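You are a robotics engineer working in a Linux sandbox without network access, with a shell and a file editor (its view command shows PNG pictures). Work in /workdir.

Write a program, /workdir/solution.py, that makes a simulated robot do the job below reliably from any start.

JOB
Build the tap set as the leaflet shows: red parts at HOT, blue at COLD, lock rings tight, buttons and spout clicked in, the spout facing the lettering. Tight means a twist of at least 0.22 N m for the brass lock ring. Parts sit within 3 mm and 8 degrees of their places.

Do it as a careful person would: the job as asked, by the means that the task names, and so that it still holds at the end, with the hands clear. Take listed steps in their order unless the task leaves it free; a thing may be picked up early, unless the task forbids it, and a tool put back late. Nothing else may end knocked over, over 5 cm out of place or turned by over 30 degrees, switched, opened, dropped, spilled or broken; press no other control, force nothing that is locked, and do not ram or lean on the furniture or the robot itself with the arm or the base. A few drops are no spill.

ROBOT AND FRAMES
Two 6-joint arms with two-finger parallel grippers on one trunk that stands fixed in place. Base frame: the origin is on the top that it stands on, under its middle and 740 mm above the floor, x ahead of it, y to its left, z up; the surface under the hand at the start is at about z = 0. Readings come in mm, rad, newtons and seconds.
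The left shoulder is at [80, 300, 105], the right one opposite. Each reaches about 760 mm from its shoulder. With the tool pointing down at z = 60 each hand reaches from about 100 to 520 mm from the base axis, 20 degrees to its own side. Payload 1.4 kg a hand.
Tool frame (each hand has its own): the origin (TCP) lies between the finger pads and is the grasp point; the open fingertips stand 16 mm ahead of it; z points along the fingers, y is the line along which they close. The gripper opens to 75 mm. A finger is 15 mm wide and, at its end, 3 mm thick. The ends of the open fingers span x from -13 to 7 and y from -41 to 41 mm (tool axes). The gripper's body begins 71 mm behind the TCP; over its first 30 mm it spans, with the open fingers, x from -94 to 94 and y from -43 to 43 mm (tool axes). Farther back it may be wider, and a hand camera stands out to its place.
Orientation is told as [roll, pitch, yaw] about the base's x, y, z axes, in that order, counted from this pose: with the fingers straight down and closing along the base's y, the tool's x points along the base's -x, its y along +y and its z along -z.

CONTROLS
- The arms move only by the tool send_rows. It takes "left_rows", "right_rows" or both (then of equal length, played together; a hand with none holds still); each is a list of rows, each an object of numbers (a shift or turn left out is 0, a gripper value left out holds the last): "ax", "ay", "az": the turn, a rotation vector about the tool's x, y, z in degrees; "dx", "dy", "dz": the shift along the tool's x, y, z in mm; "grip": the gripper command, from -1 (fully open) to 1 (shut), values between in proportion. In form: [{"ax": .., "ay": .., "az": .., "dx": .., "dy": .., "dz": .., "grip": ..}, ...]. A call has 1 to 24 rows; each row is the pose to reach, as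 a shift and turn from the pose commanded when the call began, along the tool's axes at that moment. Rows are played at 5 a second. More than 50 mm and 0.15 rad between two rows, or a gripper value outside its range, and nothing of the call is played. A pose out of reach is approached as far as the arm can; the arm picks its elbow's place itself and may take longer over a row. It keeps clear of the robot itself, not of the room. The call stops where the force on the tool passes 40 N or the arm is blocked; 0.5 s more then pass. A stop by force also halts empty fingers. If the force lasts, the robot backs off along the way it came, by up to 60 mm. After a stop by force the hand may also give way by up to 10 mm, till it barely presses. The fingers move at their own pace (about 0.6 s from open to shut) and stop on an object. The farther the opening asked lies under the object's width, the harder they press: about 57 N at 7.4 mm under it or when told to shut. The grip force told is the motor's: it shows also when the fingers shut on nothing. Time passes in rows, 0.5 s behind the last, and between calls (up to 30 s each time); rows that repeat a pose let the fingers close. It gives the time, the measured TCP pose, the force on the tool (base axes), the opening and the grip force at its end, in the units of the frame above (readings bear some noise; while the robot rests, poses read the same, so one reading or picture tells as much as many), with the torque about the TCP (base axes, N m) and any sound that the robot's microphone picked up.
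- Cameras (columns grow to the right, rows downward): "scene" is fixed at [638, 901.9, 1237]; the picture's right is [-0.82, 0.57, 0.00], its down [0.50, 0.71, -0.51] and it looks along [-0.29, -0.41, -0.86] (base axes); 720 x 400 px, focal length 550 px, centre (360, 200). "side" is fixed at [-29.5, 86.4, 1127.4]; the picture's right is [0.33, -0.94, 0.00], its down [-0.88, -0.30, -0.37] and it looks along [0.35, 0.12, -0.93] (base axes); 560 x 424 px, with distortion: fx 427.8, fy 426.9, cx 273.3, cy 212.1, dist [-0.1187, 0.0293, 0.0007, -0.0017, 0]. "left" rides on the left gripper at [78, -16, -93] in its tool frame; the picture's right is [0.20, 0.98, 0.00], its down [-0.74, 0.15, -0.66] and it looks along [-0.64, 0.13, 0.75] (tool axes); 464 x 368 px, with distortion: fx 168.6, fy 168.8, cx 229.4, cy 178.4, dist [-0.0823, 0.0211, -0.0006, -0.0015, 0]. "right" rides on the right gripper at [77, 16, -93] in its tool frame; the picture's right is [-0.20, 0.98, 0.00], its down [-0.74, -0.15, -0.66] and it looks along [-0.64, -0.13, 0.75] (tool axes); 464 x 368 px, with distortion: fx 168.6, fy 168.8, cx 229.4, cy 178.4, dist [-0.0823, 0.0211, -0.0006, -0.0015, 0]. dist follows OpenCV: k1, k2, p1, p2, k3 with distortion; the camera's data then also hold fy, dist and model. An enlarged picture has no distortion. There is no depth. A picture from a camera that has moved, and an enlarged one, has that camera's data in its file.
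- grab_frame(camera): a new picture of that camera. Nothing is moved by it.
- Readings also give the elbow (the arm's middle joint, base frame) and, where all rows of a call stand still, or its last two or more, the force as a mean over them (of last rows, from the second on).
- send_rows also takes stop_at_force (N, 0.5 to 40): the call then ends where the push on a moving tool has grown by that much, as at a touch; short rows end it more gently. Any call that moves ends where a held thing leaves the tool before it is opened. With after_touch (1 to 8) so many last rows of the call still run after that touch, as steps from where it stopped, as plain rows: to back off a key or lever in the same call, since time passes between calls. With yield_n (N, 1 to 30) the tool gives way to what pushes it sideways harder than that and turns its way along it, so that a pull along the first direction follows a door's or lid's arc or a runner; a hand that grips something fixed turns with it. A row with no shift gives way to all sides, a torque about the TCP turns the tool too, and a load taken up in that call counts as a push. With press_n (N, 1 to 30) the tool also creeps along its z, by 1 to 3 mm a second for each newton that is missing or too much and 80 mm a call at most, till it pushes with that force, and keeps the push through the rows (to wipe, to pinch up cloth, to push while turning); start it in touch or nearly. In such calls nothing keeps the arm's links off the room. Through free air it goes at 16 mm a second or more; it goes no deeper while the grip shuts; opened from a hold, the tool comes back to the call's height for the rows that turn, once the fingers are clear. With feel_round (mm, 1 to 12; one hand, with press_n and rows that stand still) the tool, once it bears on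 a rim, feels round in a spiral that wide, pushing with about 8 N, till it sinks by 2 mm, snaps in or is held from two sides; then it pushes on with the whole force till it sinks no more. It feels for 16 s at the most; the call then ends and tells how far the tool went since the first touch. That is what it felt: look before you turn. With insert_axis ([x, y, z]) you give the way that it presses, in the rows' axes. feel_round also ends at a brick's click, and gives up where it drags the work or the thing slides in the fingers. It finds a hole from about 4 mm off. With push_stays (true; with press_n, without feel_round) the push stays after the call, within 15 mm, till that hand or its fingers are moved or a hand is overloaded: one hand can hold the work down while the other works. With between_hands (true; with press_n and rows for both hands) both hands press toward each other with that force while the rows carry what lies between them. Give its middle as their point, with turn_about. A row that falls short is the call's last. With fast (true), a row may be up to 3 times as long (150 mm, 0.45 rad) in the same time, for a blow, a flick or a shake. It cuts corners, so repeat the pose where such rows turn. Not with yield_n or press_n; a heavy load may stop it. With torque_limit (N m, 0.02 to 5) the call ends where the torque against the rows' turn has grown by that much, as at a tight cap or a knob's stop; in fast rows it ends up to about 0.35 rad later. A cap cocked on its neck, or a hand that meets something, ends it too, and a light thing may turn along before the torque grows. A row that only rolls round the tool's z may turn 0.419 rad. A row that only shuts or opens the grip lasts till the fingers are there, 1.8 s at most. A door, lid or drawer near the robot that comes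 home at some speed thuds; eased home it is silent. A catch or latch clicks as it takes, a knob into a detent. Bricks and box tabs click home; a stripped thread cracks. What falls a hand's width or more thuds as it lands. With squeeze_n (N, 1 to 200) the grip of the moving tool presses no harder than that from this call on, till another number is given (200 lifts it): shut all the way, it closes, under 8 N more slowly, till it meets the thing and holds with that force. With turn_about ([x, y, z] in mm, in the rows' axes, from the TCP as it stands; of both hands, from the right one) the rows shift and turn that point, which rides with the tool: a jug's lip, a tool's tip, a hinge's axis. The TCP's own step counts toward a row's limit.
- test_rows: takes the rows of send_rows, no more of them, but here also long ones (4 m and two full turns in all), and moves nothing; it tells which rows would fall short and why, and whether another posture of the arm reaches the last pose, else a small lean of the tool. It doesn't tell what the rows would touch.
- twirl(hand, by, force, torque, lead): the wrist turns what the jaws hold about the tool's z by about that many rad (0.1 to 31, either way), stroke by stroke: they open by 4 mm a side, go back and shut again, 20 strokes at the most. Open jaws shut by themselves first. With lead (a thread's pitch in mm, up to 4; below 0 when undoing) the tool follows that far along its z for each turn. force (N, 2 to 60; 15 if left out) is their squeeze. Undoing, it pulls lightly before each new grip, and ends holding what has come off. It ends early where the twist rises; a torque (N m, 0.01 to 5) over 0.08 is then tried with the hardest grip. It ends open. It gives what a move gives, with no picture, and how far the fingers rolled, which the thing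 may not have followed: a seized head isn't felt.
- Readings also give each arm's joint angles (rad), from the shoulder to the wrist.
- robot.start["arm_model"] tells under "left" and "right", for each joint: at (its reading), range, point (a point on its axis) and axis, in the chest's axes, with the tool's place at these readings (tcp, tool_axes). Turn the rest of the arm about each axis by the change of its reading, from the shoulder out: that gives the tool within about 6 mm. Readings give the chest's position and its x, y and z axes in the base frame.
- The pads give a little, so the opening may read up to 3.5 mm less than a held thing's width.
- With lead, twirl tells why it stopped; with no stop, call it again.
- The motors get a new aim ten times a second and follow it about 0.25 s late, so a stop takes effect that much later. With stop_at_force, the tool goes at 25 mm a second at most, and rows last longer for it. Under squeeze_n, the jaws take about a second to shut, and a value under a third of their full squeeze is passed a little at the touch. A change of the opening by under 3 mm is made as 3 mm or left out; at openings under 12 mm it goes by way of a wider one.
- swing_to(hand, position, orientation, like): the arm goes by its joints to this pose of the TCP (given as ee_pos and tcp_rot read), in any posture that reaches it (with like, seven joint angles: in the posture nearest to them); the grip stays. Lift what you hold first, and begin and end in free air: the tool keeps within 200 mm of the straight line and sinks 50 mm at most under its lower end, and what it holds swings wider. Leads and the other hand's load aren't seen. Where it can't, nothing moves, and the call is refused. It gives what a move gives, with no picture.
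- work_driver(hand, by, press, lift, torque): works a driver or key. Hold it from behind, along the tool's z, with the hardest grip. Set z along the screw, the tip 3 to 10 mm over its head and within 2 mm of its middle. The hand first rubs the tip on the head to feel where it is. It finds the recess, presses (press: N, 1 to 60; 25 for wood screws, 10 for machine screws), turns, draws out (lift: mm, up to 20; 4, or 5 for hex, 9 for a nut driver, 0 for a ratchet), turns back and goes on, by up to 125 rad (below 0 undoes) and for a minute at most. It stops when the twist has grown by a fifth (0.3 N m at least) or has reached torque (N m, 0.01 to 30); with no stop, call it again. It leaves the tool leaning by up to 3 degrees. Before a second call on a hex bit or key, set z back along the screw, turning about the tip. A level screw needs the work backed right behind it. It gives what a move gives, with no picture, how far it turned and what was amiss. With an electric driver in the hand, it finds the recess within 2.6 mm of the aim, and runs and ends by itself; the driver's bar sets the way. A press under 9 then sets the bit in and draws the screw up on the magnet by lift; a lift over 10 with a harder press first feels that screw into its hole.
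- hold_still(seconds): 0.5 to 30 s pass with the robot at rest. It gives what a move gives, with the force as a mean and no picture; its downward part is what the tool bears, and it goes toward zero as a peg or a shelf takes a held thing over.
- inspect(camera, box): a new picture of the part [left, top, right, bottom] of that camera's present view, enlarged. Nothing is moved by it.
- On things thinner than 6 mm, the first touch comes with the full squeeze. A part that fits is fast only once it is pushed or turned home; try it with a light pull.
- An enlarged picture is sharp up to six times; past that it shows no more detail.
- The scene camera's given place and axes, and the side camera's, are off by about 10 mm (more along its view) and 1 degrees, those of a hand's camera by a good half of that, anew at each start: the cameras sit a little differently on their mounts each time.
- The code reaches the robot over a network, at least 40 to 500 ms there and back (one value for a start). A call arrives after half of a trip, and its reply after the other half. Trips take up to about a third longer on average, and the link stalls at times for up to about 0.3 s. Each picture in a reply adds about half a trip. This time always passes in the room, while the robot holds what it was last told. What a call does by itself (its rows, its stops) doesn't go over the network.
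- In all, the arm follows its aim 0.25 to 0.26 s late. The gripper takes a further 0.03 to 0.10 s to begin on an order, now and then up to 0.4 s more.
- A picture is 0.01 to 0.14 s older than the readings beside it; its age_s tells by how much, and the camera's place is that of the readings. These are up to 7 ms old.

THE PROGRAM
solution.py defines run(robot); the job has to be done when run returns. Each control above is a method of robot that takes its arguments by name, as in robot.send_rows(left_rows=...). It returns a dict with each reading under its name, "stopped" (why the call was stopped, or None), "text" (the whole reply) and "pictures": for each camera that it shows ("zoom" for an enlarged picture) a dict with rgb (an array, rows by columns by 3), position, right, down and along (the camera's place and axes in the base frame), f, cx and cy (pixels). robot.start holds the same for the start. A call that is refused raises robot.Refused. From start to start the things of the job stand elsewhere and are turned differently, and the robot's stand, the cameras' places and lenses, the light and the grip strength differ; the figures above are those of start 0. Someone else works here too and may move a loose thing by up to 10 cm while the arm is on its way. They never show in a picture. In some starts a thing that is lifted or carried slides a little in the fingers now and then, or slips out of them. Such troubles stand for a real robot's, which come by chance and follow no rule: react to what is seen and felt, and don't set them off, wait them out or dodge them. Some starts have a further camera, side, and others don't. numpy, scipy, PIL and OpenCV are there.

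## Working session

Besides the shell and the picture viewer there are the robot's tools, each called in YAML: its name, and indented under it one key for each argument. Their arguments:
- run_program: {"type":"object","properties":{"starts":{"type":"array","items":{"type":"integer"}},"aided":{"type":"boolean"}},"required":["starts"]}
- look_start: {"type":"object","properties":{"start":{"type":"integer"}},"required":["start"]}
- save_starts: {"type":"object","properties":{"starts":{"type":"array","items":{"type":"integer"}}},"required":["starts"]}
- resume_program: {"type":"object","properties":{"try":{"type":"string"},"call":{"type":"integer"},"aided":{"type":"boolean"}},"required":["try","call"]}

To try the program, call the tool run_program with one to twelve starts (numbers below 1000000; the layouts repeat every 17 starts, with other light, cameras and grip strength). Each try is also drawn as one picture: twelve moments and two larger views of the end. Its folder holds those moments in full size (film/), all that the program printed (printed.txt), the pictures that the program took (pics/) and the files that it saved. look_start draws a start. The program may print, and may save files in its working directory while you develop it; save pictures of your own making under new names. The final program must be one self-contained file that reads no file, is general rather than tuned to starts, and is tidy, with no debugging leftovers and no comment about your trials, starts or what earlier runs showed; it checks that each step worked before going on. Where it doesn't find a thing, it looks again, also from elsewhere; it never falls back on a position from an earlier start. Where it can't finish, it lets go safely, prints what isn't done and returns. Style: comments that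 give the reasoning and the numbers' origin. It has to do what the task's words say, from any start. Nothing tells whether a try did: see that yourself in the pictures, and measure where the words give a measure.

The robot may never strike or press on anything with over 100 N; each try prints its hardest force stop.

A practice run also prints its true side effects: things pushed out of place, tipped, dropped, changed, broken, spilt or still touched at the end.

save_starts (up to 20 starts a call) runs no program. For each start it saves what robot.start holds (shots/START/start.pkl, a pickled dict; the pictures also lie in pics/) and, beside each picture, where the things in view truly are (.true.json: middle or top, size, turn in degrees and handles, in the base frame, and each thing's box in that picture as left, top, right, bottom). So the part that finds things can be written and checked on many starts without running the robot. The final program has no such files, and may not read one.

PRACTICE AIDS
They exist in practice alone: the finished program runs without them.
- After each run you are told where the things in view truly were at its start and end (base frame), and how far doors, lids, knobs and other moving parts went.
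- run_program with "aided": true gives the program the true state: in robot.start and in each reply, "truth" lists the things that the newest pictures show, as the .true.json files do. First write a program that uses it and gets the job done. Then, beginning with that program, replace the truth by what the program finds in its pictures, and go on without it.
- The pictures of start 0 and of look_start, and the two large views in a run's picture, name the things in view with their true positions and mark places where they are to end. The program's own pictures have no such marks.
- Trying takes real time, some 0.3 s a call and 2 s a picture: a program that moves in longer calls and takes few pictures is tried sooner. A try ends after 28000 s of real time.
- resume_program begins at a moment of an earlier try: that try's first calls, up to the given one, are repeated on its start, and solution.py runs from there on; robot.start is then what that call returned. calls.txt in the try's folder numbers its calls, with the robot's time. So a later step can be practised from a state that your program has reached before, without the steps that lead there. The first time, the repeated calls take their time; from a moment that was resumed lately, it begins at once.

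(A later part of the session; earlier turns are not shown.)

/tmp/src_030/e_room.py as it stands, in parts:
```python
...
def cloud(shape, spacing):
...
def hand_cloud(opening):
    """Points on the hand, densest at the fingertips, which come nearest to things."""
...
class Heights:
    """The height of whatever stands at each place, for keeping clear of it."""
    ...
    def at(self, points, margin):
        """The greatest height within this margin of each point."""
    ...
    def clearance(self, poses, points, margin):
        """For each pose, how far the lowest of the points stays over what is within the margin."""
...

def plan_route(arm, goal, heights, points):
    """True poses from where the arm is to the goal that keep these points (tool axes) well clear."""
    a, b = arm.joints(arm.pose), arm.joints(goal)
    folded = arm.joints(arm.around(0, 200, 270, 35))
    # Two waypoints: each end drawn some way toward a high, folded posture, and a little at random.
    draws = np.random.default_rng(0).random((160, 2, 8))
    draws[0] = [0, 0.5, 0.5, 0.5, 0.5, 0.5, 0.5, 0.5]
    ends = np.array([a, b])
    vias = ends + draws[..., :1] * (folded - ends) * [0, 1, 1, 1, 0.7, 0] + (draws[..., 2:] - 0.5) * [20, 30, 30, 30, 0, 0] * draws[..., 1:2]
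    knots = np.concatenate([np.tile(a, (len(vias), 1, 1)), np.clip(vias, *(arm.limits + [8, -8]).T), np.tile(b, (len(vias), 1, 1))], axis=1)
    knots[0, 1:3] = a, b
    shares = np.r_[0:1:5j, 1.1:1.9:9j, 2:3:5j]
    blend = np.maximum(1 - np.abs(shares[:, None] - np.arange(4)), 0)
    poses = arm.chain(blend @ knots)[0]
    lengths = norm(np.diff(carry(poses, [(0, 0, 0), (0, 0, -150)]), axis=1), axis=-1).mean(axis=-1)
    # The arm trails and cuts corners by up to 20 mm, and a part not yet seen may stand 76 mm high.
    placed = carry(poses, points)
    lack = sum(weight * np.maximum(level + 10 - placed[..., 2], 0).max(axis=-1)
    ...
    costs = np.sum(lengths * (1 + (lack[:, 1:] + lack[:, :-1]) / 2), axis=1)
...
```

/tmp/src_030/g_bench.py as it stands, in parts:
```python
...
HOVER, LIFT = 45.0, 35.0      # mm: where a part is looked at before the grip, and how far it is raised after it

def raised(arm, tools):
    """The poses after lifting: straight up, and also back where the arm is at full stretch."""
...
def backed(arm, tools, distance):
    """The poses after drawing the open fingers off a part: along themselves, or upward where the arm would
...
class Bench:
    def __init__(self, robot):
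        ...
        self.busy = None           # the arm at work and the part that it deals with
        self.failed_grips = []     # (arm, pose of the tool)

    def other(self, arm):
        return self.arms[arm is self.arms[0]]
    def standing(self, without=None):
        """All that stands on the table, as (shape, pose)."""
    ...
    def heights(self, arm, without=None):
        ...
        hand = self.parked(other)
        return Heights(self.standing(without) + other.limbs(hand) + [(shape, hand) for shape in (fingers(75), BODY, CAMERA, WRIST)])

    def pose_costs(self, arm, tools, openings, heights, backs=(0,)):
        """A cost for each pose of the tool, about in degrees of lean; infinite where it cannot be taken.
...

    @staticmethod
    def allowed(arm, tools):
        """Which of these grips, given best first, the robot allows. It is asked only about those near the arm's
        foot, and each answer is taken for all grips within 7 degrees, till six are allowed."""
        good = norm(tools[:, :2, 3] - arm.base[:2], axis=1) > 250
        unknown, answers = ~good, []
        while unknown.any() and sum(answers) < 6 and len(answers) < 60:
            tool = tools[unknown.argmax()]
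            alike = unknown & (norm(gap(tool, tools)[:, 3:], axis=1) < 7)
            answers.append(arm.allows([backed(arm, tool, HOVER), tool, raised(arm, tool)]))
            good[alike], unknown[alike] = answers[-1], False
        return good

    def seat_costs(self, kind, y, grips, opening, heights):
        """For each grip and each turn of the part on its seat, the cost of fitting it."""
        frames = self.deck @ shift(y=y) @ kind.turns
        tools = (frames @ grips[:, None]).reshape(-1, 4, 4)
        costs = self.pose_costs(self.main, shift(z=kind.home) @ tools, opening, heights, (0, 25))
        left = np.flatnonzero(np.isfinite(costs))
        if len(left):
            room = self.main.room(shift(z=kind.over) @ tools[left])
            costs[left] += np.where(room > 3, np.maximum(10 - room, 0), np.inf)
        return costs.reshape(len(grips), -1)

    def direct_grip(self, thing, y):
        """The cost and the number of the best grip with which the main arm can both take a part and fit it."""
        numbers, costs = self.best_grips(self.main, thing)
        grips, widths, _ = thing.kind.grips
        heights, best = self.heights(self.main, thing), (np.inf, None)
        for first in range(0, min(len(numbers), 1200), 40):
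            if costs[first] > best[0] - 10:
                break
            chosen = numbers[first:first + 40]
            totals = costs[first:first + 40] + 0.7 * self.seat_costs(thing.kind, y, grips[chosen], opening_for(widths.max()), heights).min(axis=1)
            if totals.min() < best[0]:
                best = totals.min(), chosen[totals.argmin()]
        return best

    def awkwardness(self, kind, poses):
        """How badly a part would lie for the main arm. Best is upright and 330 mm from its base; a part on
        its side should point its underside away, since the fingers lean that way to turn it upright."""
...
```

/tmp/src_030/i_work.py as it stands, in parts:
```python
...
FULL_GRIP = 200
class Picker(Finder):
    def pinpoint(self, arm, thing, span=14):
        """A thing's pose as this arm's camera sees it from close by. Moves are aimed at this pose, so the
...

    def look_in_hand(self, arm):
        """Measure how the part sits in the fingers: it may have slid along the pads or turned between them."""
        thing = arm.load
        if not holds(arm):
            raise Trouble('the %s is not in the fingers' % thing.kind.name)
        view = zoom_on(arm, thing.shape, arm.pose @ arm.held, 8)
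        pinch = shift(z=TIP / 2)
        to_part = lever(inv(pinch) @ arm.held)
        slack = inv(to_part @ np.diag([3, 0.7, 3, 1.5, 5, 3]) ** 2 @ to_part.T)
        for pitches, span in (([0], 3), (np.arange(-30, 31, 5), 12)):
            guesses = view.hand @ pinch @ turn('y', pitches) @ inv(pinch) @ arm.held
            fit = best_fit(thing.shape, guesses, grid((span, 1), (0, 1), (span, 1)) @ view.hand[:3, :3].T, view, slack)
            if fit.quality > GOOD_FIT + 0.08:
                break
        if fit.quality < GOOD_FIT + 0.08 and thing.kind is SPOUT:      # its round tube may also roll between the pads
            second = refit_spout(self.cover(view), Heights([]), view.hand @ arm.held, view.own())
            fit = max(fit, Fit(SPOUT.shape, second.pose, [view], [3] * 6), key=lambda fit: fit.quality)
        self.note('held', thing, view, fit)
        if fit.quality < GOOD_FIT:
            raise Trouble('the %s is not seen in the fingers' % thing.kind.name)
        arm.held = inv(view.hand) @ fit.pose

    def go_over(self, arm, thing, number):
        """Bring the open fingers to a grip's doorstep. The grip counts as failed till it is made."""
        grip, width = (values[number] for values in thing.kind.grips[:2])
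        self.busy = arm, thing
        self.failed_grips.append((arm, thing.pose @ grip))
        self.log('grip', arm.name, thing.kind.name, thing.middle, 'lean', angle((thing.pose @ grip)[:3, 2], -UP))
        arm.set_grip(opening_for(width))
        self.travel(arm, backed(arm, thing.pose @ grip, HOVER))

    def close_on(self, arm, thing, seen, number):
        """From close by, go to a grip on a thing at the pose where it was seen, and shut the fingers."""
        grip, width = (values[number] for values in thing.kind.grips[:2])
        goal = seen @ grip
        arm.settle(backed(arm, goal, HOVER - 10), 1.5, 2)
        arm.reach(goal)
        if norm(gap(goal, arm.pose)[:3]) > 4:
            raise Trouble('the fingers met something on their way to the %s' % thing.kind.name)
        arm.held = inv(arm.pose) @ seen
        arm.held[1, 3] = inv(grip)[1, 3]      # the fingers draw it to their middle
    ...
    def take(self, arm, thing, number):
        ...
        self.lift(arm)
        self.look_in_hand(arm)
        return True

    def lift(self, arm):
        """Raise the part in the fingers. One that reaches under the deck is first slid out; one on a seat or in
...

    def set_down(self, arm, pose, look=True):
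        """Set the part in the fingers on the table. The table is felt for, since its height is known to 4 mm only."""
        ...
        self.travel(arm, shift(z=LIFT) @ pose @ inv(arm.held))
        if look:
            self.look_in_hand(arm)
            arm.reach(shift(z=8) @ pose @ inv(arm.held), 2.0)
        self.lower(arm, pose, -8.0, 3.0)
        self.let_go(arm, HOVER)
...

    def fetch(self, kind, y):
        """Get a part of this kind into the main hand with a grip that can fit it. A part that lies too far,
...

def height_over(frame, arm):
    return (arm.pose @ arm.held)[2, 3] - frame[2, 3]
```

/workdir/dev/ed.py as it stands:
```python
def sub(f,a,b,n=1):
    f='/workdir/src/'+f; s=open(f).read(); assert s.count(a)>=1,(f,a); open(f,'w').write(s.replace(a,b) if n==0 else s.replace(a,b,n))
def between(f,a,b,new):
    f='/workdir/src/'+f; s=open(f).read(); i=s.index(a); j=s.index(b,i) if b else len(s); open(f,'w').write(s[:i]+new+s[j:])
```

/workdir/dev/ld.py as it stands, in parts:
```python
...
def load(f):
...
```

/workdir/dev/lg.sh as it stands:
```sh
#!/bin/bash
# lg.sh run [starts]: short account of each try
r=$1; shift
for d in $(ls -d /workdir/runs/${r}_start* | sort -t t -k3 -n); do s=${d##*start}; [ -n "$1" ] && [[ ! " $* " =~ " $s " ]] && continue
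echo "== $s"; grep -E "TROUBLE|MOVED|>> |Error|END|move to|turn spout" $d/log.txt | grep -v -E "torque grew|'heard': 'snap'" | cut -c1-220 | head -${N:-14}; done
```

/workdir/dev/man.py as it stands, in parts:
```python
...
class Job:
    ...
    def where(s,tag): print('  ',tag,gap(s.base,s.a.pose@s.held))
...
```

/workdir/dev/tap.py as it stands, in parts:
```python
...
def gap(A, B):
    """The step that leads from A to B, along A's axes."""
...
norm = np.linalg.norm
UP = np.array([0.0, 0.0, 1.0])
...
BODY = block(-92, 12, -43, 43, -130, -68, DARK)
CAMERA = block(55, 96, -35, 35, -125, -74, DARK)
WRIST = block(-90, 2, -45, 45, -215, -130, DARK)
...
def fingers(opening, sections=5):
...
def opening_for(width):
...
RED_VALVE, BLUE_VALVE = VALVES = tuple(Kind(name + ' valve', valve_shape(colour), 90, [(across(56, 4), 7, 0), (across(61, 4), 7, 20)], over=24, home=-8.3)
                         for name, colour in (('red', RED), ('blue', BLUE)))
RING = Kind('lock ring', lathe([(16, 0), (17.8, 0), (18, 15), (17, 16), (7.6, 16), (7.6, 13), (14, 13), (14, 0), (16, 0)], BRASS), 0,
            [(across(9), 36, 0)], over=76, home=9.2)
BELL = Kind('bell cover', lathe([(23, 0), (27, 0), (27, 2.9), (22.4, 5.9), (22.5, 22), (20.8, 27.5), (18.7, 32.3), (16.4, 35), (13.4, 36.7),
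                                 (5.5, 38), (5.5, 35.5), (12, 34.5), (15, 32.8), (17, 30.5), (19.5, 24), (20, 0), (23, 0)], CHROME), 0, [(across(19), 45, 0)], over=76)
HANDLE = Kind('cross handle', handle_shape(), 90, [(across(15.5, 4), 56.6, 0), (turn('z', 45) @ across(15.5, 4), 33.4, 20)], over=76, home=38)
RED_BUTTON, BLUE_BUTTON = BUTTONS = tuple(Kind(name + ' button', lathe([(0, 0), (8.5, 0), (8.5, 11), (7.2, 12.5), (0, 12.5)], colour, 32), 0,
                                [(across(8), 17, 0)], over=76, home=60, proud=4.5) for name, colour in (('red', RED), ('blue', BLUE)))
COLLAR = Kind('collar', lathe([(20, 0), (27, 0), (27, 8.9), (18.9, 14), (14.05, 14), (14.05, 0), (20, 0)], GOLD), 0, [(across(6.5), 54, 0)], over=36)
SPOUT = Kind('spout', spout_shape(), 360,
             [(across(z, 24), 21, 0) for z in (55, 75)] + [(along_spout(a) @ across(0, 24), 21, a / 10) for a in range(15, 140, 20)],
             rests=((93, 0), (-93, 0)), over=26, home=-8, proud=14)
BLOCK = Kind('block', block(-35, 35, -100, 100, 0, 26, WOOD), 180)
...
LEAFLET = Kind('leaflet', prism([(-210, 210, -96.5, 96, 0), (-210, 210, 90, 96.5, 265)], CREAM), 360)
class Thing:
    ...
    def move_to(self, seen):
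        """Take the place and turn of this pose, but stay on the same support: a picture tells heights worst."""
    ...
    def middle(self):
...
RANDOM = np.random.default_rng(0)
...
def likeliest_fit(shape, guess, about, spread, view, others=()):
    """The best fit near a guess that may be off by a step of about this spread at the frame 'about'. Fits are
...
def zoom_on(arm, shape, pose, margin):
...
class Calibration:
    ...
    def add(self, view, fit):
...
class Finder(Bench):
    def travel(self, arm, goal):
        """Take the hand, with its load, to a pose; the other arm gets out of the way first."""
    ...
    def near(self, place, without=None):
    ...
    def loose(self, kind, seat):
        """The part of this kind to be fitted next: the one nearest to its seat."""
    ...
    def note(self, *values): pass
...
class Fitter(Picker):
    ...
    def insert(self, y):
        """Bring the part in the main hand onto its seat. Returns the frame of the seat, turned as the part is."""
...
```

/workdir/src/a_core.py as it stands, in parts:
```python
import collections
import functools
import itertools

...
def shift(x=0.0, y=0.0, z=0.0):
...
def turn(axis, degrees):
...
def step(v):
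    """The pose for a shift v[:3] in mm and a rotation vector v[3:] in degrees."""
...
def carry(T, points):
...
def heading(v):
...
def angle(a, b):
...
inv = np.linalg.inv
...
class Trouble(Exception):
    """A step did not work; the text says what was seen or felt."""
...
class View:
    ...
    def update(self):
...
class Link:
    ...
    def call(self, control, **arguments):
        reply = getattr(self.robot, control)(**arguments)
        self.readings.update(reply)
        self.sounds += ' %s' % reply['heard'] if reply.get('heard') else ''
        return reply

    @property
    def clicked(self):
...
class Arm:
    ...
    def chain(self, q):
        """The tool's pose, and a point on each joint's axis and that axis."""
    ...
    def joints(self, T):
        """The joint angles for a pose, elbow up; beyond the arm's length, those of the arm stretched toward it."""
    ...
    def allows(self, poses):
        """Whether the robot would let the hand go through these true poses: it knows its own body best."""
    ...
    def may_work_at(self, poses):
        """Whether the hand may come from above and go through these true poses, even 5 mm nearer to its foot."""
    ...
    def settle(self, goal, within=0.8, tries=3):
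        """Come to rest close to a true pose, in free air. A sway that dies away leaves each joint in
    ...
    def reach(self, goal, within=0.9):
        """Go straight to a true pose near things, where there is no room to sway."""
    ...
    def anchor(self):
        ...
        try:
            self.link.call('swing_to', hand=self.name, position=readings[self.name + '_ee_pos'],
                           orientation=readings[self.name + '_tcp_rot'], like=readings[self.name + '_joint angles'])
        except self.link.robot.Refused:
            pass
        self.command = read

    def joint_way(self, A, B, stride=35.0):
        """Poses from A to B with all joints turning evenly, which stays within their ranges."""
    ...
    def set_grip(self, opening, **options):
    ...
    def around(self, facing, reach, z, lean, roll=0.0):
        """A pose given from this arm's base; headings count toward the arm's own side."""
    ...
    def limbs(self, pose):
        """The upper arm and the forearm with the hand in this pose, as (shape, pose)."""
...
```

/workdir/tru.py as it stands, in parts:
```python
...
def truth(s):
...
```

View /workdir/start0/pics/000_scene.png

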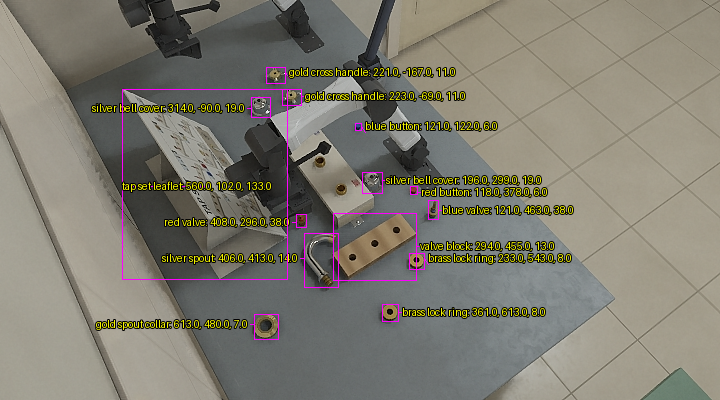

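```bash
cd /workdir && ls runs | tail -30 | tr '\n' ' '; cat solution.py; cat tru.py; N=8 dev/lg.sh 030
```

```text
024_start3 024_start5 024_start7 025_start15 025_start2 025_start3 025_start5 026_start0 026_start2 026_start5 026_start7 027_start0 028_start0 028_start11 028_start15 028_start2 028_start5 028_start7 029_start0 030_start0 030_start1 030_start11 030_start15 030_start3 030_start4 030_start6 030_start8 031_start8 032_start0 033_start0 import sys; sys.path.insert(0,'/workdir/dev')
from devlog import *
class J(Dev,Fitter): pass
@guarded
def run(robot):
    j=resumed(J,robot,'030_start0',172)
    arm=j.arms[0]
    for r in (96,110,125,140,160):
        print('r',r)
        for lean in (-30,-20,-10,0,10):
            row=''
            for roll in (0,30,60,75,90,105):
                p=arm.around(50,r,19,lean,roll); 
                row+=' %4.0f%s'%(arm.room(p),'+' if arm.room(p)>-12 and arm.allows([p,p]) else '.')
            print('  lean',lean,row)
    arm=j.arms[1]
    J_=lambda: np.degrees(j.link.readings['right_joint angles'])
    for reach,z,lean in ((330,160,10),(490,150,20)):
        p=arm.around(0,reach,z,lean); arm.follow(arm.joint_way(arm.pose,p),3); q=arm.joints(p); 
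        for k in (1,2):
            out=[]
            for d in (1,2,1.5,1,0.5,0,-1,-2,-1.5,-1,-0.5,0):
                arm.aim([q+d*np.eye(6)[k]]*2); out.append(np.r_[d,J_()[[1,3]],(arm.joints(arm.read)-q)[1:3]])
            out=np.array(out); out[:,1:3]-=out[:,1:3].mean(axis=0); print(reach,k); print(fmt(out.T.round(1)))
import json,glob,pickle
def truth(s):
    out=[]
    for c in ['scene','side','left','right']:
        try: t=json.load(open(f'/workdir/shots/{s}/pics/000_{c}.true.json'))['things']
        except FileNotFoundError: continue
        for x in t:
            if not any(y['name']==x['name'] and y['centre']==x['centre'] for y in out): out.append(x)
    return sorted(out,key=lambda x:x['name'])
== 0
 316 >> send_rows {'stopped': 'stopped in row 6 (left hand): the held thing left the tool; the commanded pose is now the measured one'}
 316 TROUBLE the left arm stopped: stopped in row 6 (left hand): the held thing left the tool; the commanded pose is now the measured one
 718 move to [158.37  -9.47   0.  ] 0.00
 759 MOVED silver bell cover [196. 299.  19.] -> [194. 300.  19.] yaw 8.0 9.0 tilt 0 since 757
 776 MOVED silver bell cover [314. -90.  19.] -> [159.  -7.  19.] yaw 147.0 24.0 tilt 0 since 775
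 776 MOVED silver bell cover [159.  -7.  19.] -> [314. -90.  19.] yaw 24.0 147.0 tilt 0 since 776
 778 MOVED silver bell cover [314. -90.  19.] -> [159.  -7.  19.] yaw 147.0 24.0 tilt 0 since 776
 778 MOVED silver bell cover [159.  -7.  19.] -> [314. -90.  19.] yaw 24.0 147.0 tilt 0 since 778
== 1
 325 MOVED brass lock ring [377. 182.   8.] -> [375. 184.   8.] yaw 83.0 83.0 tilt 0 since 324
 509 move to [148.7   19.24   0.  ] 0.00
 578 MOVED brass lock ring [148.  21.   8.] -> [146.  21.   8.] yaw -78.0 -79.0 tilt 0 since 576
1030 move to [162.21   9.71   0.  ] 0.00
1042 MOVED gold spout collar [514. 209.   7.] -> [588. 275.   7.] yaw 43.0 39.0 tilt 0 since 1038
1042 TROUBLE the collar is not where it was
1056 move to [153.06  11.5    0.  ] 0.00
1078 MOVED gold spout collar [588. 275.   7.] -> [590. 276.   7.] yaw 39.0 37.0 tilt 0 since 1076
== 3
 251 >> send_rows {'left hand out of reach, approached as far as the arm can': "row 9 (row 9: the arm would meet the robot's body; short by 1.0 mm and 0.105 rad)"}
 251 TROUBLE the left arm cannot get there
 321 MOVED brass lock ring [361. 636.   8.] -> [359. 636.   8.] yaw -96.0 -96.0 tilt 0 since 320
 709 TROUBLE the bell cover is not seen in the fingers
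 731 MOVED silver bell cover [166. -14.  20.] -> [292.   0.  19.] yaw 74.0 -34.0 tilt 0 since 730
 731 MOVED silver bell cover [292.   0.  19.] -> [166. -14.  19.] yaw -34.0 74.0 tilt 0 since 731
 732 MOVED silver bell cover [166. -14.  19.] -> [292.   0.  19.] yaw 74.0 -34.0 tilt 0 since 731
 732 MOVED silver bell cover [292.   0.  19.] -> [166. -14.  19.] yaw -34.0 74.0 tilt 0 since 732
== 4
 217 TROUBLE the red valve does not sit at its place
 494 TROUBLE the fingers met something on their way to the lock ring
 525 MOVED brass lock ring [189. 136.   8.] -> [192. 135.   8.] yaw -95.0 -94.0 tilt 0 since 524
 762 move to [ 202.59 -536.62    0.  ] 0.00
 812 MOVED silver bell cover [ 210. -543.   19.] -> [ 210. -545.   20.] yaw 128.0 129.0 tilt 1 since 811
 863 MOVED gold cross handle [ 506. -594.   11.] -> [ 507. -592.   11.] yaw 55.0 55.0 tilt 0 since 861
 958 MOVED red button [ 145. -206.    6.] -> [ 145. -208.    6.] yaw -70.0 -71.0 tilt 2 since 956
1046 TROUBLE the collar sits too badly in the fingers to be fitted
== 6
 415 move to [155.81  10.82   0.  ] 0.00
 450 MOVED brass lock ring [ 339. -100.   69.] -> [156.   8.   8.] yaw -74.0 -131.0 tilt 0 since 450
 452 MOVED brass lock ring [ 339. -100.   69.] -> [156.   8.   8.] yaw -74.0 -131.0 tilt 0 since 452
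 453 MOVED brass lock ring [ 339. -100.   69.] -> [156.   8.   8.] yaw -74.0 -131.0 tilt 0 since 453
 458 MOVED brass lock ring [ 339. -100.   69.] -> [156.   8.   8.] yaw -74.0 -131.0 tilt 0 since 458
 463 MOVED brass lock ring [ 339. -100.   69.] -> [156.   8.   8.] yaw -74.0 -131.0 tilt 0 since 463
 466 MOVED brass lock ring [ 339. -100.   69.] -> [156.   8.   8.] yaw -74.0 -131.0 tilt 0 since 466
 466 MOVED brass lock ring [ 339. -100.   69.] -> [156.   8.   8.] yaw -74.0 -131.0 tilt 0 since 466
== 8
 302 move to [142.75  24.71   0.  ] 0.00
 368 MOVED brass lock ring [144.  23.   8.] -> [142.  24.   8.] yaw 163.0 162.0 tilt 0 since 366
 554 move to [157.76  17.76   0.  ] 0.00
 582 MOVED brass lock ring [477. 243.   8.] -> [479. 243.   8.] yaw -65.0 -64.0 tilt 0 since 580
 599 MOVED brass lock ring [ 339. -100.   69.] -> [158.  18.   8.] yaw 99.0 -122.0 tilt 0 since 599
 601 MOVED brass lock ring [ 339. -100.   69.] -> [158.  18.   8.] yaw 99.0 -122.0 tilt 0 since 601
 603 MOVED brass lock ring [ 339. -100.   69.] -> [158.  18.   8.] yaw 99.0 -122.0 tilt 0 since 603
 607 MOVED brass lock ring [ 339. -100.   69.] -> [158.  18.   8.] yaw 99.0 -122.0 tilt 0 since 607
== 11
 225 move to [ 167.01 -104.29    0.  ] 0.00
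 259 MOVED red valve [ 133. -234.   38.] -> [ 130. -231.   38.] yaw -38.0 -32.0 tilt 1 since 257
 273 move to [261.52  37.1    0.  ] 0.00
 845 MOVED silver bell cover [ 522. -559.   19.] -> [ 522. -561.   19.] yaw 139.0 139.0 tilt 1 since 844
 946 >> send_rows {'right hand out of reach, approached as far as the arm can': "row 5 (row 5: the arm would meet the robot's body; short by 10.0 mm and 0.0 rad)"}
 946 TROUBLE the right arm cannot get there
1026 MOVED gold cross handle [ 502. -705.   11.] -> [ 502. -707.   11.] yaw 87.0 86.0 tilt 0 since 1024
1150 TROUBLE the blue button sits too badly in the fingers to be fitted
== 15
 194 move to [197.51 105.26   0.  ] 0.00
 327 TROUBLE the blue valve does not sit at its place
 340 move to [134.4  157.47   0.  ] 0.00
 370 >> send_rows {'left hand out of reach, approached as far as the arm can': "row 1 (row 1: the arm would meet the robot's body; short by 4.0 mm and 0.0 rad)"}
 371 TROUBLE the left arm cannot get there
 422 MOVED brass lock ring [367. -71.   8.] -> [366. -69.   8.] yaw 148.0 147.0 tilt 0 since 421
 461 MOVED silver spout [262.  -9.  72.] -> [258.  -8.  72.] yaw -2.0 -5.0 tilt 3 since 459
 465 MOVED silver spout [257.  -8.  71.] -> [251.  -8.  71.] yaw -6.0 -14.0 tilt 4 since 463
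```

```bash
cd /workdir && python3 - <<'E'
from tru import truth
import numpy as np,pickle,glob
P=[]
for s in range(17):
    T=truth(s); lf=[t for t in T if 'leaflet' in t['name']][0]; sp=[t for t in T if 'spout' in t['name'] and 'collar' not in t['name']]
    bl=[t for t in T if 'block' in t['name']]
    side=np.sign(np.mean([t['centre'][1] for t in T]))
    print(s,int(side),'leaf',lf['centre'][:2],'spout',sp and (sp[0]['centre'],sp[0]['tilt']),'valves z',[t['centre'][2] for t in T if t['name'].endswith(' valve')],'tilts',[t['name'] for t in T if t['tilt']>3 and 'spout' not in t['name']],len(T))
    P+=[(t['centre'][0],t['centre'][1]*side) for t in T if 'leaflet' not in t['name']]
P=np.array(P); 
for x0 in range(-50,700,100):
    m=(P[:,0]>=x0)&(P[:,0]<x0+100)
    if m.any(): print(x0,m.sum(),P[m,1].min(),P[m,1].max())
E
```

```text
0 1 leaf [560.0, 102.0] spout ([406.0, 413.0, 14.0], 93) valves z [38.0, 38.0] tilts [] 14
1 -1 leaf [618.0, -321.0] spout ([497.0, 65.0, 14.0], 93) valves z [38.0, 38.0] tilts [] 14
2 -1 leaf [591.0, -320.0] spout ([348.0, -60.0, 25.0], 89) valves z [38.0, 38.0] tilts [] 14
3 1 leaf [627.0, 214.0] spout ([362.0, 413.0, 44.0], 96) valves z [38.0, 38.0] tilts [] 14
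4 -1 leaf [629.0, -317.0] spout ([476.0, 8.0, 14.0], 93) valves z [38.0, 38.0] tilts [] 14
5 -1 leaf [609.0, -268.0] spout ([361.0, -78.0, 72.0], 2) valves z [38.0, 38.0] tilts [] 14
6 -1 leaf [637.0, -239.0] spout ([422.0, 5.0, 14.0], 93) valves z [38.0, 38.0] tilts [] 14
7 -1 leaf [578.0, -172.0] spout ([435.0, 53.0, 31.0], 113) valves z [38.0, 38.0] tilts [] 14
8 -1 leaf [630.0, -243.0] spout ([602.0, 89.0, 14.0], 93) valves z [38.0, 38.0] tilts [] 12
9 -1 leaf [639.0, -134.0] spout ([403.0, -6.0, 72.0], 2) valves z [38.0, 38.0] tilts [] 14
10 -1 leaf [585.0, -215.0] spout ([390.0, 81.0, 28.0], 92) valves z [38.0, 38.0] tilts [] 14
11 -1 leaf [623.0, -239.0] spout ([441.0, -70.0, 27.0], 95) valves z [38.0, 38.0] tilts [] 14
12 -1 leaf [631.0, -249.0] spout ([454.0, 78.0, 14.0], 93) valves z [38.0, 38.0] tilts [] 14
13 -1 leaf [624.0, -237.0] spout ([473.0, 93.0, 14.0], 93) valves z [38.0, 38.0] tilts [] 14
14 -1 leaf [594.0, -107.0] spout ([425.0, 47.0, 18.0], 69) valves z [38.0, 38.0] tilts [] 14
15 -1 leaf [518.0, -198.0] spout ([262.0, -9.0, 72.0], 2) valves z [38.0, 38.0] tilts [] 14
16 -1 leaf [568.0, -285.0] spout ([421.0, 99.0, 14.0], 93) valves z [38.0, 38.0] tilts [] 14
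-50 2 -207.0 122.0
50 26 -216.0 626.0
150 66 -269.0 620.0
250 51 -261.0 681.0
350 49 -270.0 686.0
450 21 -243.0 705.0
550 4 -137.0 480.0
```

```bash
cd /workdir && python3 - <<'E'
import sys; sys.path.insert(0,'dev')
from ed import *
between('e_room.py','def plan_route',None,'''def arm_depths(arm, poses, heights):
    """For each pose of the hand, how deep the arm's links (35 mm in radius) reach into what stands below them."""
    bones = arm.bones(poses)
    return np.max(heights.at(bones, 36) + 35 - bones[..., 2], axis=-1)


def plan_route(arm, goal, heights, points):
    """True poses from where the arm is to the goal that keep these points (tool axes) and the arm well clear."""
    def depths(poses, margin):
        return np.maximum(-heights.clearance(poses, points, margin), arm_depths(arm, poses, heights))

    ends = np.array([arm.pose, goal])
    a, b = joints = arm.joints(ends)
    folded = arm.joints(arm.around(0, 200, 270, 35))
    shares = np.r_[0:1:6j, 1.08:1.92:13j, 2:3:6j]
    for boldness in (1, 2, 3):
        # Two waypoints: each end drawn some way toward a high, folded posture, and a little at random.
        draws = RANDOM.random((160, 2, 8))
        draws[0, :, :2] = 0
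        vias = joints + draws[..., :1] * (folded - joints) * [0, 1, 1, 1, 0.7, 0]
        vias += boldness * draws[..., 1:2] * (draws[..., 2:] - 0.5) * [20, 30, 30, 30, 20, 0]
        vias[1:] = np.clip(vias[1:], *(arm.limits + [8, -8]).T)
        knots = np.concatenate([np.tile(a, (len(vias), 1, 1)), vias, np.tile(b, (len(vias), 1, 1))], axis=1)
        poses = arm.chain(np.maximum(1 - np.abs(shares[:, None] - np.arange(4)), 0) @ knots)[0]
        lengths = norm(np.diff(carry(poses, [(0, 0, 0), (0, 0, -150)]), axis=1), axis=-1).mean(axis=-1)
        # The arm trails and cuts corners by up to 20 mm, and a part not yet seen may stand 76 mm high.
        lack = (np.maximum(depths(poses, 6) + 10, 0) + 0.15 * np.maximum(depths(poses, 24) + 10, 0) + 0.5 * np.maximum(5 - arm.room(poses), 0)
                + 0.03 * np.maximum(86 - carry(poses, points)[..., 2].min(axis=-1), 0))
        costs = np.sum(lengths * (1 + (lack[:, 1:] + lack[:, :-1]) / 2), axis=1)
        ways = [np.concatenate([arm.joint_way(A, B) for A, B in zip(best[:-1], best[1:])]) for best in arm.chain(knots[np.argsort(costs)[:5]])[0]]
        ways = [way for way in ways if depths(way, 6).max() < max(depths(ends, 6).max() + 3, 0)]
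        if ways:
            return next(filter(arm.allows, ways), ways[0])
    raise Trouble('the %s arm finds no free way' % arm.name)
''')
sub('g_bench.py',"""        self.failed_grips = []     # (arm, pose of the tool)
""","""        self.failed_grips = []     # (arm, pose of the tool)
        self.lost = []             # things that are no longer where they were, but may still be near there
""")
sub('g_bench.py',"""        return Heights(self.standing(without) + other.limbs(hand) + [(shape, hand) for shape in (fingers(75), BODY, CAMERA, WRIST)])
""","""        body = other.limbs(hand) + [(shape, hand) for shape in (fingers(75), BODY, CAMERA, WRIST)]
        return Heights(self.standing(without) + body + [(thing.shape, thing.pose) for thing in self.lost])
""")
between('g_bench.py','    def pose_costs',None,'''    @staticmethod
    def pose_costs(arm, tools, openings, heights, backs=(0,)):
        """A cost for each pose of the tool, about in degrees of lean, which also has to be free when the fingers
        are drawn off by the given distances. It is infinite where the pose cannot be taken and rises steeply
        before that, so that a plan still works if the part sits a little differently in the fingers."""
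        costs = angle(tools[:, :3, 2], -UP) + 0.15 * np.abs(arm.joints(tools)[:, 5])      # little roll of the wrist
        openings = np.broadcast_to(openings, len(tools))
        for back in backs:
            left = np.flatnonzero(np.isfinite(costs))
            poses = backed(arm, tools[left], back) if back else tools[left]
            costs[left] += tightness(arm, poses) / len(backs) + np.where(arm_depths(arm, poses, heights) < 0, 0, np.inf)
            for opening in np.unique(openings[left]):
                picks = np.flatnonzero(np.isfinite(costs[left]) & (openings[left] == opening))
                for part in np.array_split(picks, len(picks) // 1000 + 1):
                    points = carry(poses[part], hand_cloud(opening))
                    depths = [np.max(heights.at(points, margin) - points[..., 2], axis=-1) for margin in (0, 2, 6, 14)]
                    closeness = [60, 8, 3, 1] @ np.clip(np.add(depths, [[0.8], [0.8], [2.5], [0]]), 0, 10)
                    costs[left[part]] += np.where(depths[0] < 1.5, closeness, np.inf)
        return costs

    def grip_costs(self, arm, kind, poses, numbers, heights):
        """The cost of taking a part that lies in each of these poses by the grip of that number."""
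        tools = poses @ kind.grips.before[numbers]
        costs, steep = np.full(len(tools), np.inf), angle(tools[:, :3, 2], -UP) < 61
        tools, numbers = tools[steep], numbers[steep]
        costs[steep] = (kind.grips.costs[numbers] + tightness(arm, raised(arm, tools)) / 3
                        + self.pose_costs(arm, tools, kind.grips.openings[numbers], heights, (0, HOVER / 2, HOVER)))
        return costs

    def best_grips(self, arm, thing, extra=0.0):
        """The numbers of a thing's grips that this arm can make where the thing is now, and their costs, best
        first. They are tried in the order of their own costs (plus the extra ones) till there are enough."""
        grips, heights = thing.kind.grips, self.heights(arm, thing)
        tools, extra = thing.pose @ grips.before, np.broadcast_to(extra, len(grips.costs))
        least = grips.costs + extra + angle(tools[:, :3, 2], -UP)
        costs = np.full(len(least), np.inf)
        for part in np.array_split(np.argsort(least), len(least) // 2000 + 1):
            if np.sum(costs < least[part[0]] + 25) > 500 and norm(thing.middle[:2] - arm.base[:2]) > 160:
                break
            costs[part] = extra[part] + self.grip_costs(arm, thing.kind, thing.pose, part, heights)
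        order = np.flatnonzero(np.isfinite(costs))
        for failed in [tool for owner, tool in self.failed_grips if owner is arm and len(order)]:
            apart = gap(failed, tools[order])
            costs[order] += 80 * np.exp(-(norm(apart[:, :3], axis=1) / 20) ** 2 - (norm(apart[:, 3:], axis=1) / 30) ** 2)
        order = order[np.argsort(costs[order])]
        order = order[self.allowed(arm, tools[order])]
        return order, costs[order]

    @staticmethod
    def allowed(arm, tools):
        """Which of these grips, given best first, the robot allows. It is asked only about those near the arm's
        foot, and each answer is taken for all grips within 7 degrees and 10 mm, till six are allowed."""
        good = norm(tools[:, :2, 3] - arm.base[:2], axis=1) > 230
        unknown, answers = ~good, []
        while unknown.any() and sum(answers) < 6 and len(answers) < 150:
            tool = tools[unknown.argmax()]
            apart = gap(tool, tools)
            alike = unknown & (norm(apart[:, :3], axis=1) < 10) & (norm(apart[:, 3:], axis=1) < 7)
            answers.append(arm.may_work_at([backed(arm, tool, HOVER), tool, raised(arm, tool)]))
            good[alike], unknown[alike] = answers[-1], False
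        return good

    def seat_costs(self, kind, y, grips, heights):
        """For each grip and each turn of the part on its seat, the cost of fitting it. The spout is turned
        home afterwards, which costs the more the farther it has to go."""
        tools = (self.deck @ shift(y=y) @ kind.turns @ grips[:, None]).reshape(-1, 4, 4)
        costs = tightness(self.main, shift(z=kind.over) @ tools) / 2
        left = np.isfinite(costs)
        costs[left] += self.pose_costs(self.main, shift(z=kind.home) @ tools[left], opening_for(kind.grips.widths.max()), heights, (0, 25))
        return costs.reshape(len(grips), -1) + (kind is SPOUT) * 0.1 * np.abs(heading(kind.turns[:, :, 0]))

    def direct_grip(self, thing, y):
        """The cost and the number of the best grip with which the main arm can both take a part and fit it."""
        numbers, costs = self.best_grips(self.main, thing)
        heights, best = self.heights(self.main, thing), (np.inf, None)
        for first in range(0, min(len(numbers), 2400), 60):
            if costs[first] > best[0] - 10:
                break
            chosen = numbers[first:first + 60]
            totals = costs[first:first + 60] + 0.7 * self.seat_costs(thing.kind, y, thing.kind.grips.after[chosen], heights).min(axis=1)
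            if totals.min() < best[0]:
                best = totals.min(), chosen[totals.argmin()]
        return best

    def fitting_grips(self, thing, y):
        """The numbers of some good grips with which a part could be taken off the table and fitted, and the
        costs of fitting it with them."""
        grips = thing.kind.grips
        steep = np.any([angle((rest @ grips.after)[:, :3, 2], -UP) < 55 for rest in thing.kind.rests[:1 + (thing.kind is SPOUT)]], axis=0)
        numbers = RANDOM.permutation(np.flatnonzero(steep & (grips.costs < 20)))[:800]
        costs = 0.7 * self.seat_costs(thing.kind, y, grips.after[numbers], self.heights(self.main, thing)).min(axis=1)
        best = np.argsort(costs)[:min(150, np.isfinite(costs).sum())]
        return numbers[best], costs[best]

    def free_places(self, thing, heights, count=8000):
        """Random poses in which a part could rest on the table, clear of other things and of the arms' feet."""
        kind = thing.kind
        places = shift(RANDOM.uniform(130, 600, count), self.main.side * RANDOM.uniform(-250, 650, count))
        poses = places @ turn('z', RANDOM.uniform(0, 360, count)) @ np.array(kind.rests)[RANDOM.integers(len(kind.rests), size=count)]
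        outline = carry(poses, cloud(kind.shape, kind.shape.radius / 3))
        spans = [norm(places[:, :2, 3] - arm.base[:2], axis=1) for arm in self.arms]
        return poses[(heights.at(outline, 24).max(axis=-1) == 0) & (np.min(spans, axis=0) > 250)]

    def prospects(self, thing, poses, numbers, costs):
        """What it would still cost to fit a part from each of these poses, going by twelve of its fitting grips.
        Where none of them can be made, at least being upright and near the main arm counts."""
        away = norm(poses[:, :2, 3] - self.main.base[:2], axis=1)
        least = 400 + 3 * angle(poses[:, :3, 2], UP) * (thing.kind is not SPOUT) + 0.5 * np.abs(away - 330)
        heights = self.heights(self.main, thing)
        for picks in RANDOM.integers(len(numbers), size=(12, len(poses))) if len(numbers) else ():
            least = np.minimum(least, costs[picks] + self.grip_costs(self.main, thing.kind, poses, numbers[picks], heights))
        return least

    def resting_place(self, arm, thing, grips, costs, poses, prospects):
        """The best of these poses for the arm to set a part down in, with one of these grips: the cost of it
        all, the index of the grip and the pose."""
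        heights = self.heights(arm, thing)
        places, picks = RANDOM.integers(len(poses), size=30000), RANDOM.integers(len(grips), size=30000)
        tools = poses[places] @ grips[picks]
        totals = costs[picks] + prospects[places] + np.where(tools[:, 2, 2] < -0.45, tightness(arm, shift(z=LIFT) @ tools) / 2, np.inf)
        best = np.argsort(totals + 0.7 * angle(tools[:, :3, 2], -UP))[:3000]
        totals = totals[best] + 0.7 * self.pose_costs(arm, tools[best], opening_for(thing.kind.grips.widths.max()), heights, (0, HOVER))
        return totals.min(), picks[best[totals.argmin()]], poses[places[best[totals.argmin()]]]

    def better_place(self, thing, y):
        """The best way to fit a part by setting it down elsewhere first: the cost of it all, the arm that moves
        it, the number of its grip and the part's new pose."""
        poses = self.free_places(thing, self.heights(self.main, thing))
        prospects = self.prospects(thing, poses, *self.fitting_grips(thing, y))
        best = np.inf, None, None, None
        for arm in self.arms:
            numbers, costs = (values[:500] for values in self.best_grips(arm, thing))
            if len(numbers):
                total, k, pose = self.resting_place(arm, thing, thing.kind.grips.after[numbers], costs, poses, prospects)
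                if total < best[0]:
                    best = total, arm, numbers[k], pose
        return best
''')
sub('g_bench.py','''def raised(arm, tools):''','''def tightness(arm, tools):
    """The cost of being near the end of the arm's range."""
    room = arm.room(tools)
    return np.where(room > 0.5, np.maximum(15 - room, 0) + 30 * np.maximum(5 - room, 0), np.inf)


def raised(arm, tools):''')
sub('g_bench.py',"closeness = [60","nearness = [60"); sub('g_bench.py',"< 1.5, closeness,","< 1.5, nearness,")
E
cat > dev/feas.py <<'E'
import sys,pickle,glob,time; sys.path.insert(0,'/workdir/dev'); sys.path.insert(0,'/workdir')
from ld import *
from tru import truth
N={'red valve':RED_VALVE,'blue valve':BLUE_VALVE,'silver bell cover':BELL,'gold cross handle':HANDLE,'gold spout collar':COLLAR,'brass lock ring':RING,'red button':RED_BUTTON,'blue button':BLUE_BUTTON,'silver spout':SPOUT,'valve block':BLOCK,'tap set leaflet':LEAFLET}
class R:
    def __init__(s,n): s.start=pickle.load(open(f'/workdir/shots/{n}/start.pkl','rb'))
def layout(n,noise=0,seed=0):
    fs=[f for f in sorted(glob.glob('/workdir/runs/*/found.pkl')) if int(f.split('start')[-1].split('/')[0])%17==n]
    if not fs: return None
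    deck,F=pickle.load(open(fs[-1],'rb'))[:2]
    j=Fitter(R(n)); j.deck=deck; j.main=j.arms[int(deck[1,3]<0)]
    r=np.random.default_rng(seed)
    for t in truth(n):
        k=N[t['name']]
        if k in (SPOUT,LEAFLET,BLOCK):
            p=[p for m,p in F if m==k.name]
            if not p: print('no',k.name); continue
            p=p[0]; p=shift(*(t['centre']-carry(p,k.shape.middle))*[1,1,k is SPOUT])@p if k is not LEAFLET else p
        else: p=shift(*t['centre'][:2])@turn('z',t['yaw'])
        j.things.append(Thing(k,shift(*r.normal(size=2)*noise)@p))
    return j
STEPS=[(RED_VALVE,100),(BLUE_VALVE,-100)]+[(k,y) for k in (RING,BELL,HANDLE) for y in (100,-100)]+[(RED_BUTTON,100),(BLUE_BUTTON,-100),(COLLAR,0),(SPOUT,0)]
if __name__=='__main__':
  for n in map(int,sys.argv[2:]):
    j=layout(n%17,float(sys.argv[1]),n)
    if j is None: continue
    out=[]; t0=time.time()
    for k,y in STEPS:
        c=[t for t in j.things if t.kind is k and not t.fitted]
        if not c: continue
        t=min(c,key=lambda t:norm(t.middle-(j.deck@shift(y=y))[:3,3])); txt=k.name[:6]+':'
        for it in range(5):
            cost,g=j.direct_grip(t,y)
            det,arm,g2,p=j.better_place(t,y) if cost>100 else (np.inf,)*4
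            if det+30<cost: txt+=' %s%.0f/%.0f>'%('m' if arm is j.main else 'h',det,cost); t.pose=p
            elif g is None: txt+=' STUCK%s'%t.middle.round(); break
            else: txt+=' %.0f'%cost; break
        t.pose,t.fitted=j.deck@shift(y=y,z=k.home if k is not RING else 4.5),True; out.append(txt)
    print(n,j.deck[:2,3].round(),'|'.join(out),'%.0fs'%(time.time()-t0),flush=True)
E
echo "Arm.may_work_at=lambda *a:True" >> dev/ld.py; python3 dev/build.py; (timeout 550 python3 dev/feas.py 0 0 1 2 3 4 5 6 7 8 > /tmp/f1.txt 2>&1 &  timeout 550 python3 dev/feas.py 0 9 10 11 12 13 14 15 16 > /tmp/f2.txt 2>&1; wait); cat /tmp/f1.txt /tmp/f2.txt
```

```text
0 [289. 200.] red va: 7|blue v: 12|lock r: 20|lock r: 32|bell c: 126|bell c: 32|cross : 10|cross : 76|red bu: 78|blue b: 38|collar: 115|spout: 98 22s
1 [ 337. -199.] red va: 60|blue v: 6|lock r: 93|lock r: h37/254> 20|bell c: 24|bell c: 12|cross : 20|cross : 56|red bu: 139|blue b: 33|collar: h62/inf> 21|spout: h152/455> 104 36s
2 [ 341. -297.] red va: 20|blue v: 70|lock r: 20|lock r: 78|bell c: 91|bell c: 17|cross : 14|cross : 18|red bu: 35|blue b: 42|collar: 89|spout: 103 12s
3 [339. 248.] red va: 63|blue v: 20|lock r: 33|lock r: 25|bell c: 23|bell c: 20|cross : 57|cross : h22/143> 19|red bu: 32|blue b: 50|collar: 21|spout: 106 15s
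4 [ 337. -299.] red va: 68|blue v: 18|lock r: 36|lock r: 35|bell c: 17|bell c: 17|cross : 54|cross : 24|red bu: 45|blue b: 78|collar: 20|spout: m160/inf> 94 12s
no spout
5 [ 340. -298.] red va: 12|blue v: 58|lock r: 37|lock r: 21|bell c: 36|bell c: 22|cross : 28|cross : 58|red bu: 38|blue b: 132|collar: 100 18s
6 [ 339. -200.] red va: 19|blue v: 10|lock r: 34|lock r: h37/inf> 20|bell c: 38|bell c: 34|cross : 19|cross : 7|red bu: 55|blue b: 36|collar: h85/378> 21|spout: 138 22s
7 [ 339. -201.] red va: 128|blue v: 40|lock r: 57|lock r: 92|bell c: 23|bell c: 21|cross : 23|cross : 10|red bu: 44|blue b: 36|collar: h48/inf> 20|spout: m233/inf> 88 18s
8 [ 339. -199.] red va: 86|blue v: 23|lock r: h49/284> 30|lock r: h44/inf> 20|bell c: 27|bell c: 15|cross : 25|cross : 11|collar: h43/289> 21|spout: 158 23s
10 [ 339. -199.] red va: h34/inf> 18|blue v: 60|lock r: h51/inf> 30|lock r: h40/inf> 20|bell c: 41|bell c: 20|cross : 21|cross : 17|red bu: 62|blue b: 32|collar: 25|spout: 106 32s
11 [ 341. -298.] red va: 37|blue v: 10|lock r: 33|lock r: 21|bell c: 51|bell c: 17|cross : 22|cross : 111|red bu: 38|blue b: 155|collar: 21|spout: 116 19s
12 [ 339. -200.] red va: 58|blue v: 8|lock r: h52/297> 30|lock r: h48/inf> 20|bell c: 22|bell c: 14|cross : 21|cross : 36|red bu: 39|blue b: 42|collar: 21|spout: 206 23s
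14 [ 340. -199.] red va: 75|blue v: h18/104> 13|lock r: h52/169> 30|lock r: h42/inf> 20|bell c: 37|bell c: 21|cross : 24|cross : 6|red bu: 39|blue b: 39|collar: h51/inf> 21|spout: 82 30s
15 [ 240. -199.] red va: h34/inf> 9|blue v: 15|lock r: 91|lock r: h57/264> 26|bell c: 12|bell c: 11|cross : 108|cross : 9|red bu: 32|blue b: 132|collar: 63|spout: 25 27s
```

```bash
cd /workdir && python3 - <<'E'
import sys; sys.path.insert(0,'dev')
from ed import *
# ---- core
sub('a_core.py',"""        reply = getattr(self.robot, control)(**arguments)
        self.readings.update(reply)
""","""        try:
            reply = getattr(self.robot, control)(**arguments)
        except self.robot.Refused as refusal:
            raise Trouble('%s is refused: %s' % (control, refusal))
        self.readings.update(reply)
""")
sub('a_core.py',"""        try:
            self.link.call('swing_to', hand=self.name, position=readings[self.name + '_ee_pos'],
                           orientation=readings[self.name + '_tcp_rot'], like=readings[self.name + '_joint angles'])
        except self.link.robot.Refused:
            pass
""","""        with contextlib.suppress(Trouble):
            self.link.call('swing_to', hand=self.name, position=readings[self.name + '_ee_pos'],
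                           orientation=readings[self.name + '_tcp_rot'], like=readings[self.name + '_joint angles'])
""")
sub('a_core.py',"import collections\n","import collections\nimport contextlib\n")
# ---- picking
between('i_work.py','    def look_in_hand','    def lift','''    def look_in_hand(self, arm):
        """Measure how the part sits in the fingers: it may have slid along the pads or turned between them. The
        pads leave it little freedom in the other ways, except that the spout's round tube can roll."""
        thing = arm.load
        if not holds(arm):
            raise Trouble('the %s is not in the fingers' % thing.kind.name)
        view = zoom_on(arm, thing.shape, arm.pose @ arm.held, 8)
        spread = [4, 1, 4, 6, 8, 6] if thing.kind is SPOUT else [3, 0.7, 3, 1.2, 4, 0.7 if thing.kind in VALVES else 3]
        fit = likeliest_fit(thing.shape, view.hand @ arm.held, view.hand @ shift(z=TIP / 2), np.array(spread), view, self.near(view.hand[:3, 3]))
        self.note('held', thing, view, fit)
        arm.held = inv(view.hand) @ fit.pose

    def go_over(self, arm, thing, number):
        """Bring the open fingers to a grip's doorstep. The grip counts as failed till it is made."""
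        tool = thing.pose @ thing.kind.grips.before[number]
        self.busy = arm, thing
        self.failed_grips.append((arm, tool))
        self.log('grip', arm.name, thing.kind.name, thing.middle, 'lean', angle(tool[:3, 2], -UP), 'opening', thing.kind.grips.openings[number])
        arm.set_grip(thing.kind.grips.openings[number])
        self.travel(arm, backed(arm, tool, HOVER))

    def close_on(self, arm, thing, seen, number):
        """From close by, go to a grip on a thing at the pose where it was seen, and shut the fingers."""
        before, after, _, width, _ = (values[number] for values in thing.kind.grips)
        goal = seen @ before
        arm.settle(backed(arm, goal, HOVER - 10), 1.5, 2)
        arm.reach(goal)
        error = gap(arm.pose, goal)
        if norm(error[:3]) > 4:
            raise Trouble('the fingers met something on their way to the %s' % thing.kind.name)
        arm.held = step(error * [1, 0, 1, 0, 1, 0]) @ inv(after)      # the pads centre the part and set it square
        arm.set_grip(0, squeeze_n=FULL_GRIP)
        if not width - 4 < arm.opening < width + 2.5:      # the pads give by up to 3.5 mm
            raise Trouble('the fingers shut to %.0f mm on the %s' % (arm.opening, thing.kind.name))
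        arm.load = thing
        self.failed_grips.pop()

    def take(self, arm, thing, number):
        """Take a part and lift it. False if it turns out to lie so differently that the grip needs thinking over."""
        grip, before = thing.kind.grips.before[number], thing.pose
        self.go_over(arm, thing, number)
        seen = self.pinpoint(arm, thing)
        thing.move_to(seen)
        change = gap(before @ grip, thing.pose @ grip)
        if norm(change[:3]) > 9 or norm(change[3:]) > 7:
            self.failed_grips.pop()
            return False
        self.close_on(arm, thing, seen, number)
        self.lift(arm)
        self.look_in_hand(arm)
        return True

''')
between('i_work.py','    def fetch','def height_over','''    def put_aside(self, arm):
        """Set the part in the fingers down at a free place, or else back where it was taken."""
        thing, back = arm.load, arm.load.pose
        self.lift(arm)
        self.look_in_hand(arm)
        poses = self.free_places(thing, self.heights(arm))
        cost, _, pose = self.resting_place(arm, thing, inv(arm.held)[None], np.zeros(1), poses, self.prospects(thing, poses, (), ()))
        self.set_down(arm, pose if np.isfinite(cost) else back)

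    def fetch(self, kind, y):
        """Get a part of this kind into the main hand with a grip that can fit it. A part that lies too far,
        on its side or hemmed in is first moved, by either hand, to where it lies better."""
        for _ in range(8):
            thing = self.loose(kind, self.deck @ shift(y=y))
            cost, number = self.direct_grip(thing, y)
            # An easy grip costs some 30. A move has its own risks, so it has to save a good deal.
            detour, arm, other_number, pose = self.better_place(thing, y) if cost > 100 else (np.inf,) * 4
            self.log('costs', cost, detour)
            if detour + 50 < cost:
                self.log('move to', pose[:3, 3], angle(pose[:3, 2], UP))
                if self.take(arm, thing, other_number):
                    self.set_down(arm, pose)
            elif number is None:
                self.busy = self.main, thing
                raise Trouble('neither hand can take the %s where it lies' % kind.name)
            elif self.take(self.main, thing, number):
                return thing
        raise Trouble('no grip on the %s lets it be fitted' % kind.name)


def holds(arm):
    return arm.opening > arm.load.kind.grips.widths.min() - 4


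''')
sub('i_work.py','''    def set_down(self, arm, pose, look=True):''','''    def set_down(self, arm, pose):''')
sub('i_work.py','''        if look:
            self.look_in_hand(arm)
            arm.reach(shift(z=8) @ pose @ inv(arm.held), 2.0)
''','''        self.look_in_hand(arm)
        arm.reach(shift(z=8) @ pose @ inv(arm.held), 2.0)
''')
E
grep -n "lookouts" src/*.py; python3 - <<'E'
import sys; sys.path.insert(0,'/workdir/dev')
from ld import *
for k in (RED_VALVE,RING,BELL,HANDLE,RED_BUTTON,COLLAR,SPOUT): print(k.name,len(k.grips.costs),k.shape.low,k.shape.high)
E
```

```text
src/h_find.py:54:        poses, seen = self.lookouts(arm, carry(self.deck, grid((45, 45), (130, 65), (0, 1)) + 3 * UP))
src/h_find.py:130:            choices = [(arm, *self.lookouts(arm, spots)) for arm in self.arms]
src/h_find.py:139:    def lookouts(self, arm, spots):
red valve 3020 [-12.5 -12.5   0. ] [12.5 12.5 76. ]
lock ring 62208 [-18. -18.   0.] [18. 18. 16.]
bell cover 31086 [-27. -27.   0.] [27. 27. 38.]
cross handle 2489 [-28.3 -28.3   0. ] [28.3 28.3 22.6]
red button 62208 [-8.5 -8.5  0. ] [ 8.5  8.5 12.5]
collar 20736 [-27. -27.   0.] [27. 27. 14.]
spout 29410 [-90.83 -16.3    0.  ] [ 16.3   16.3  131.49]
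```

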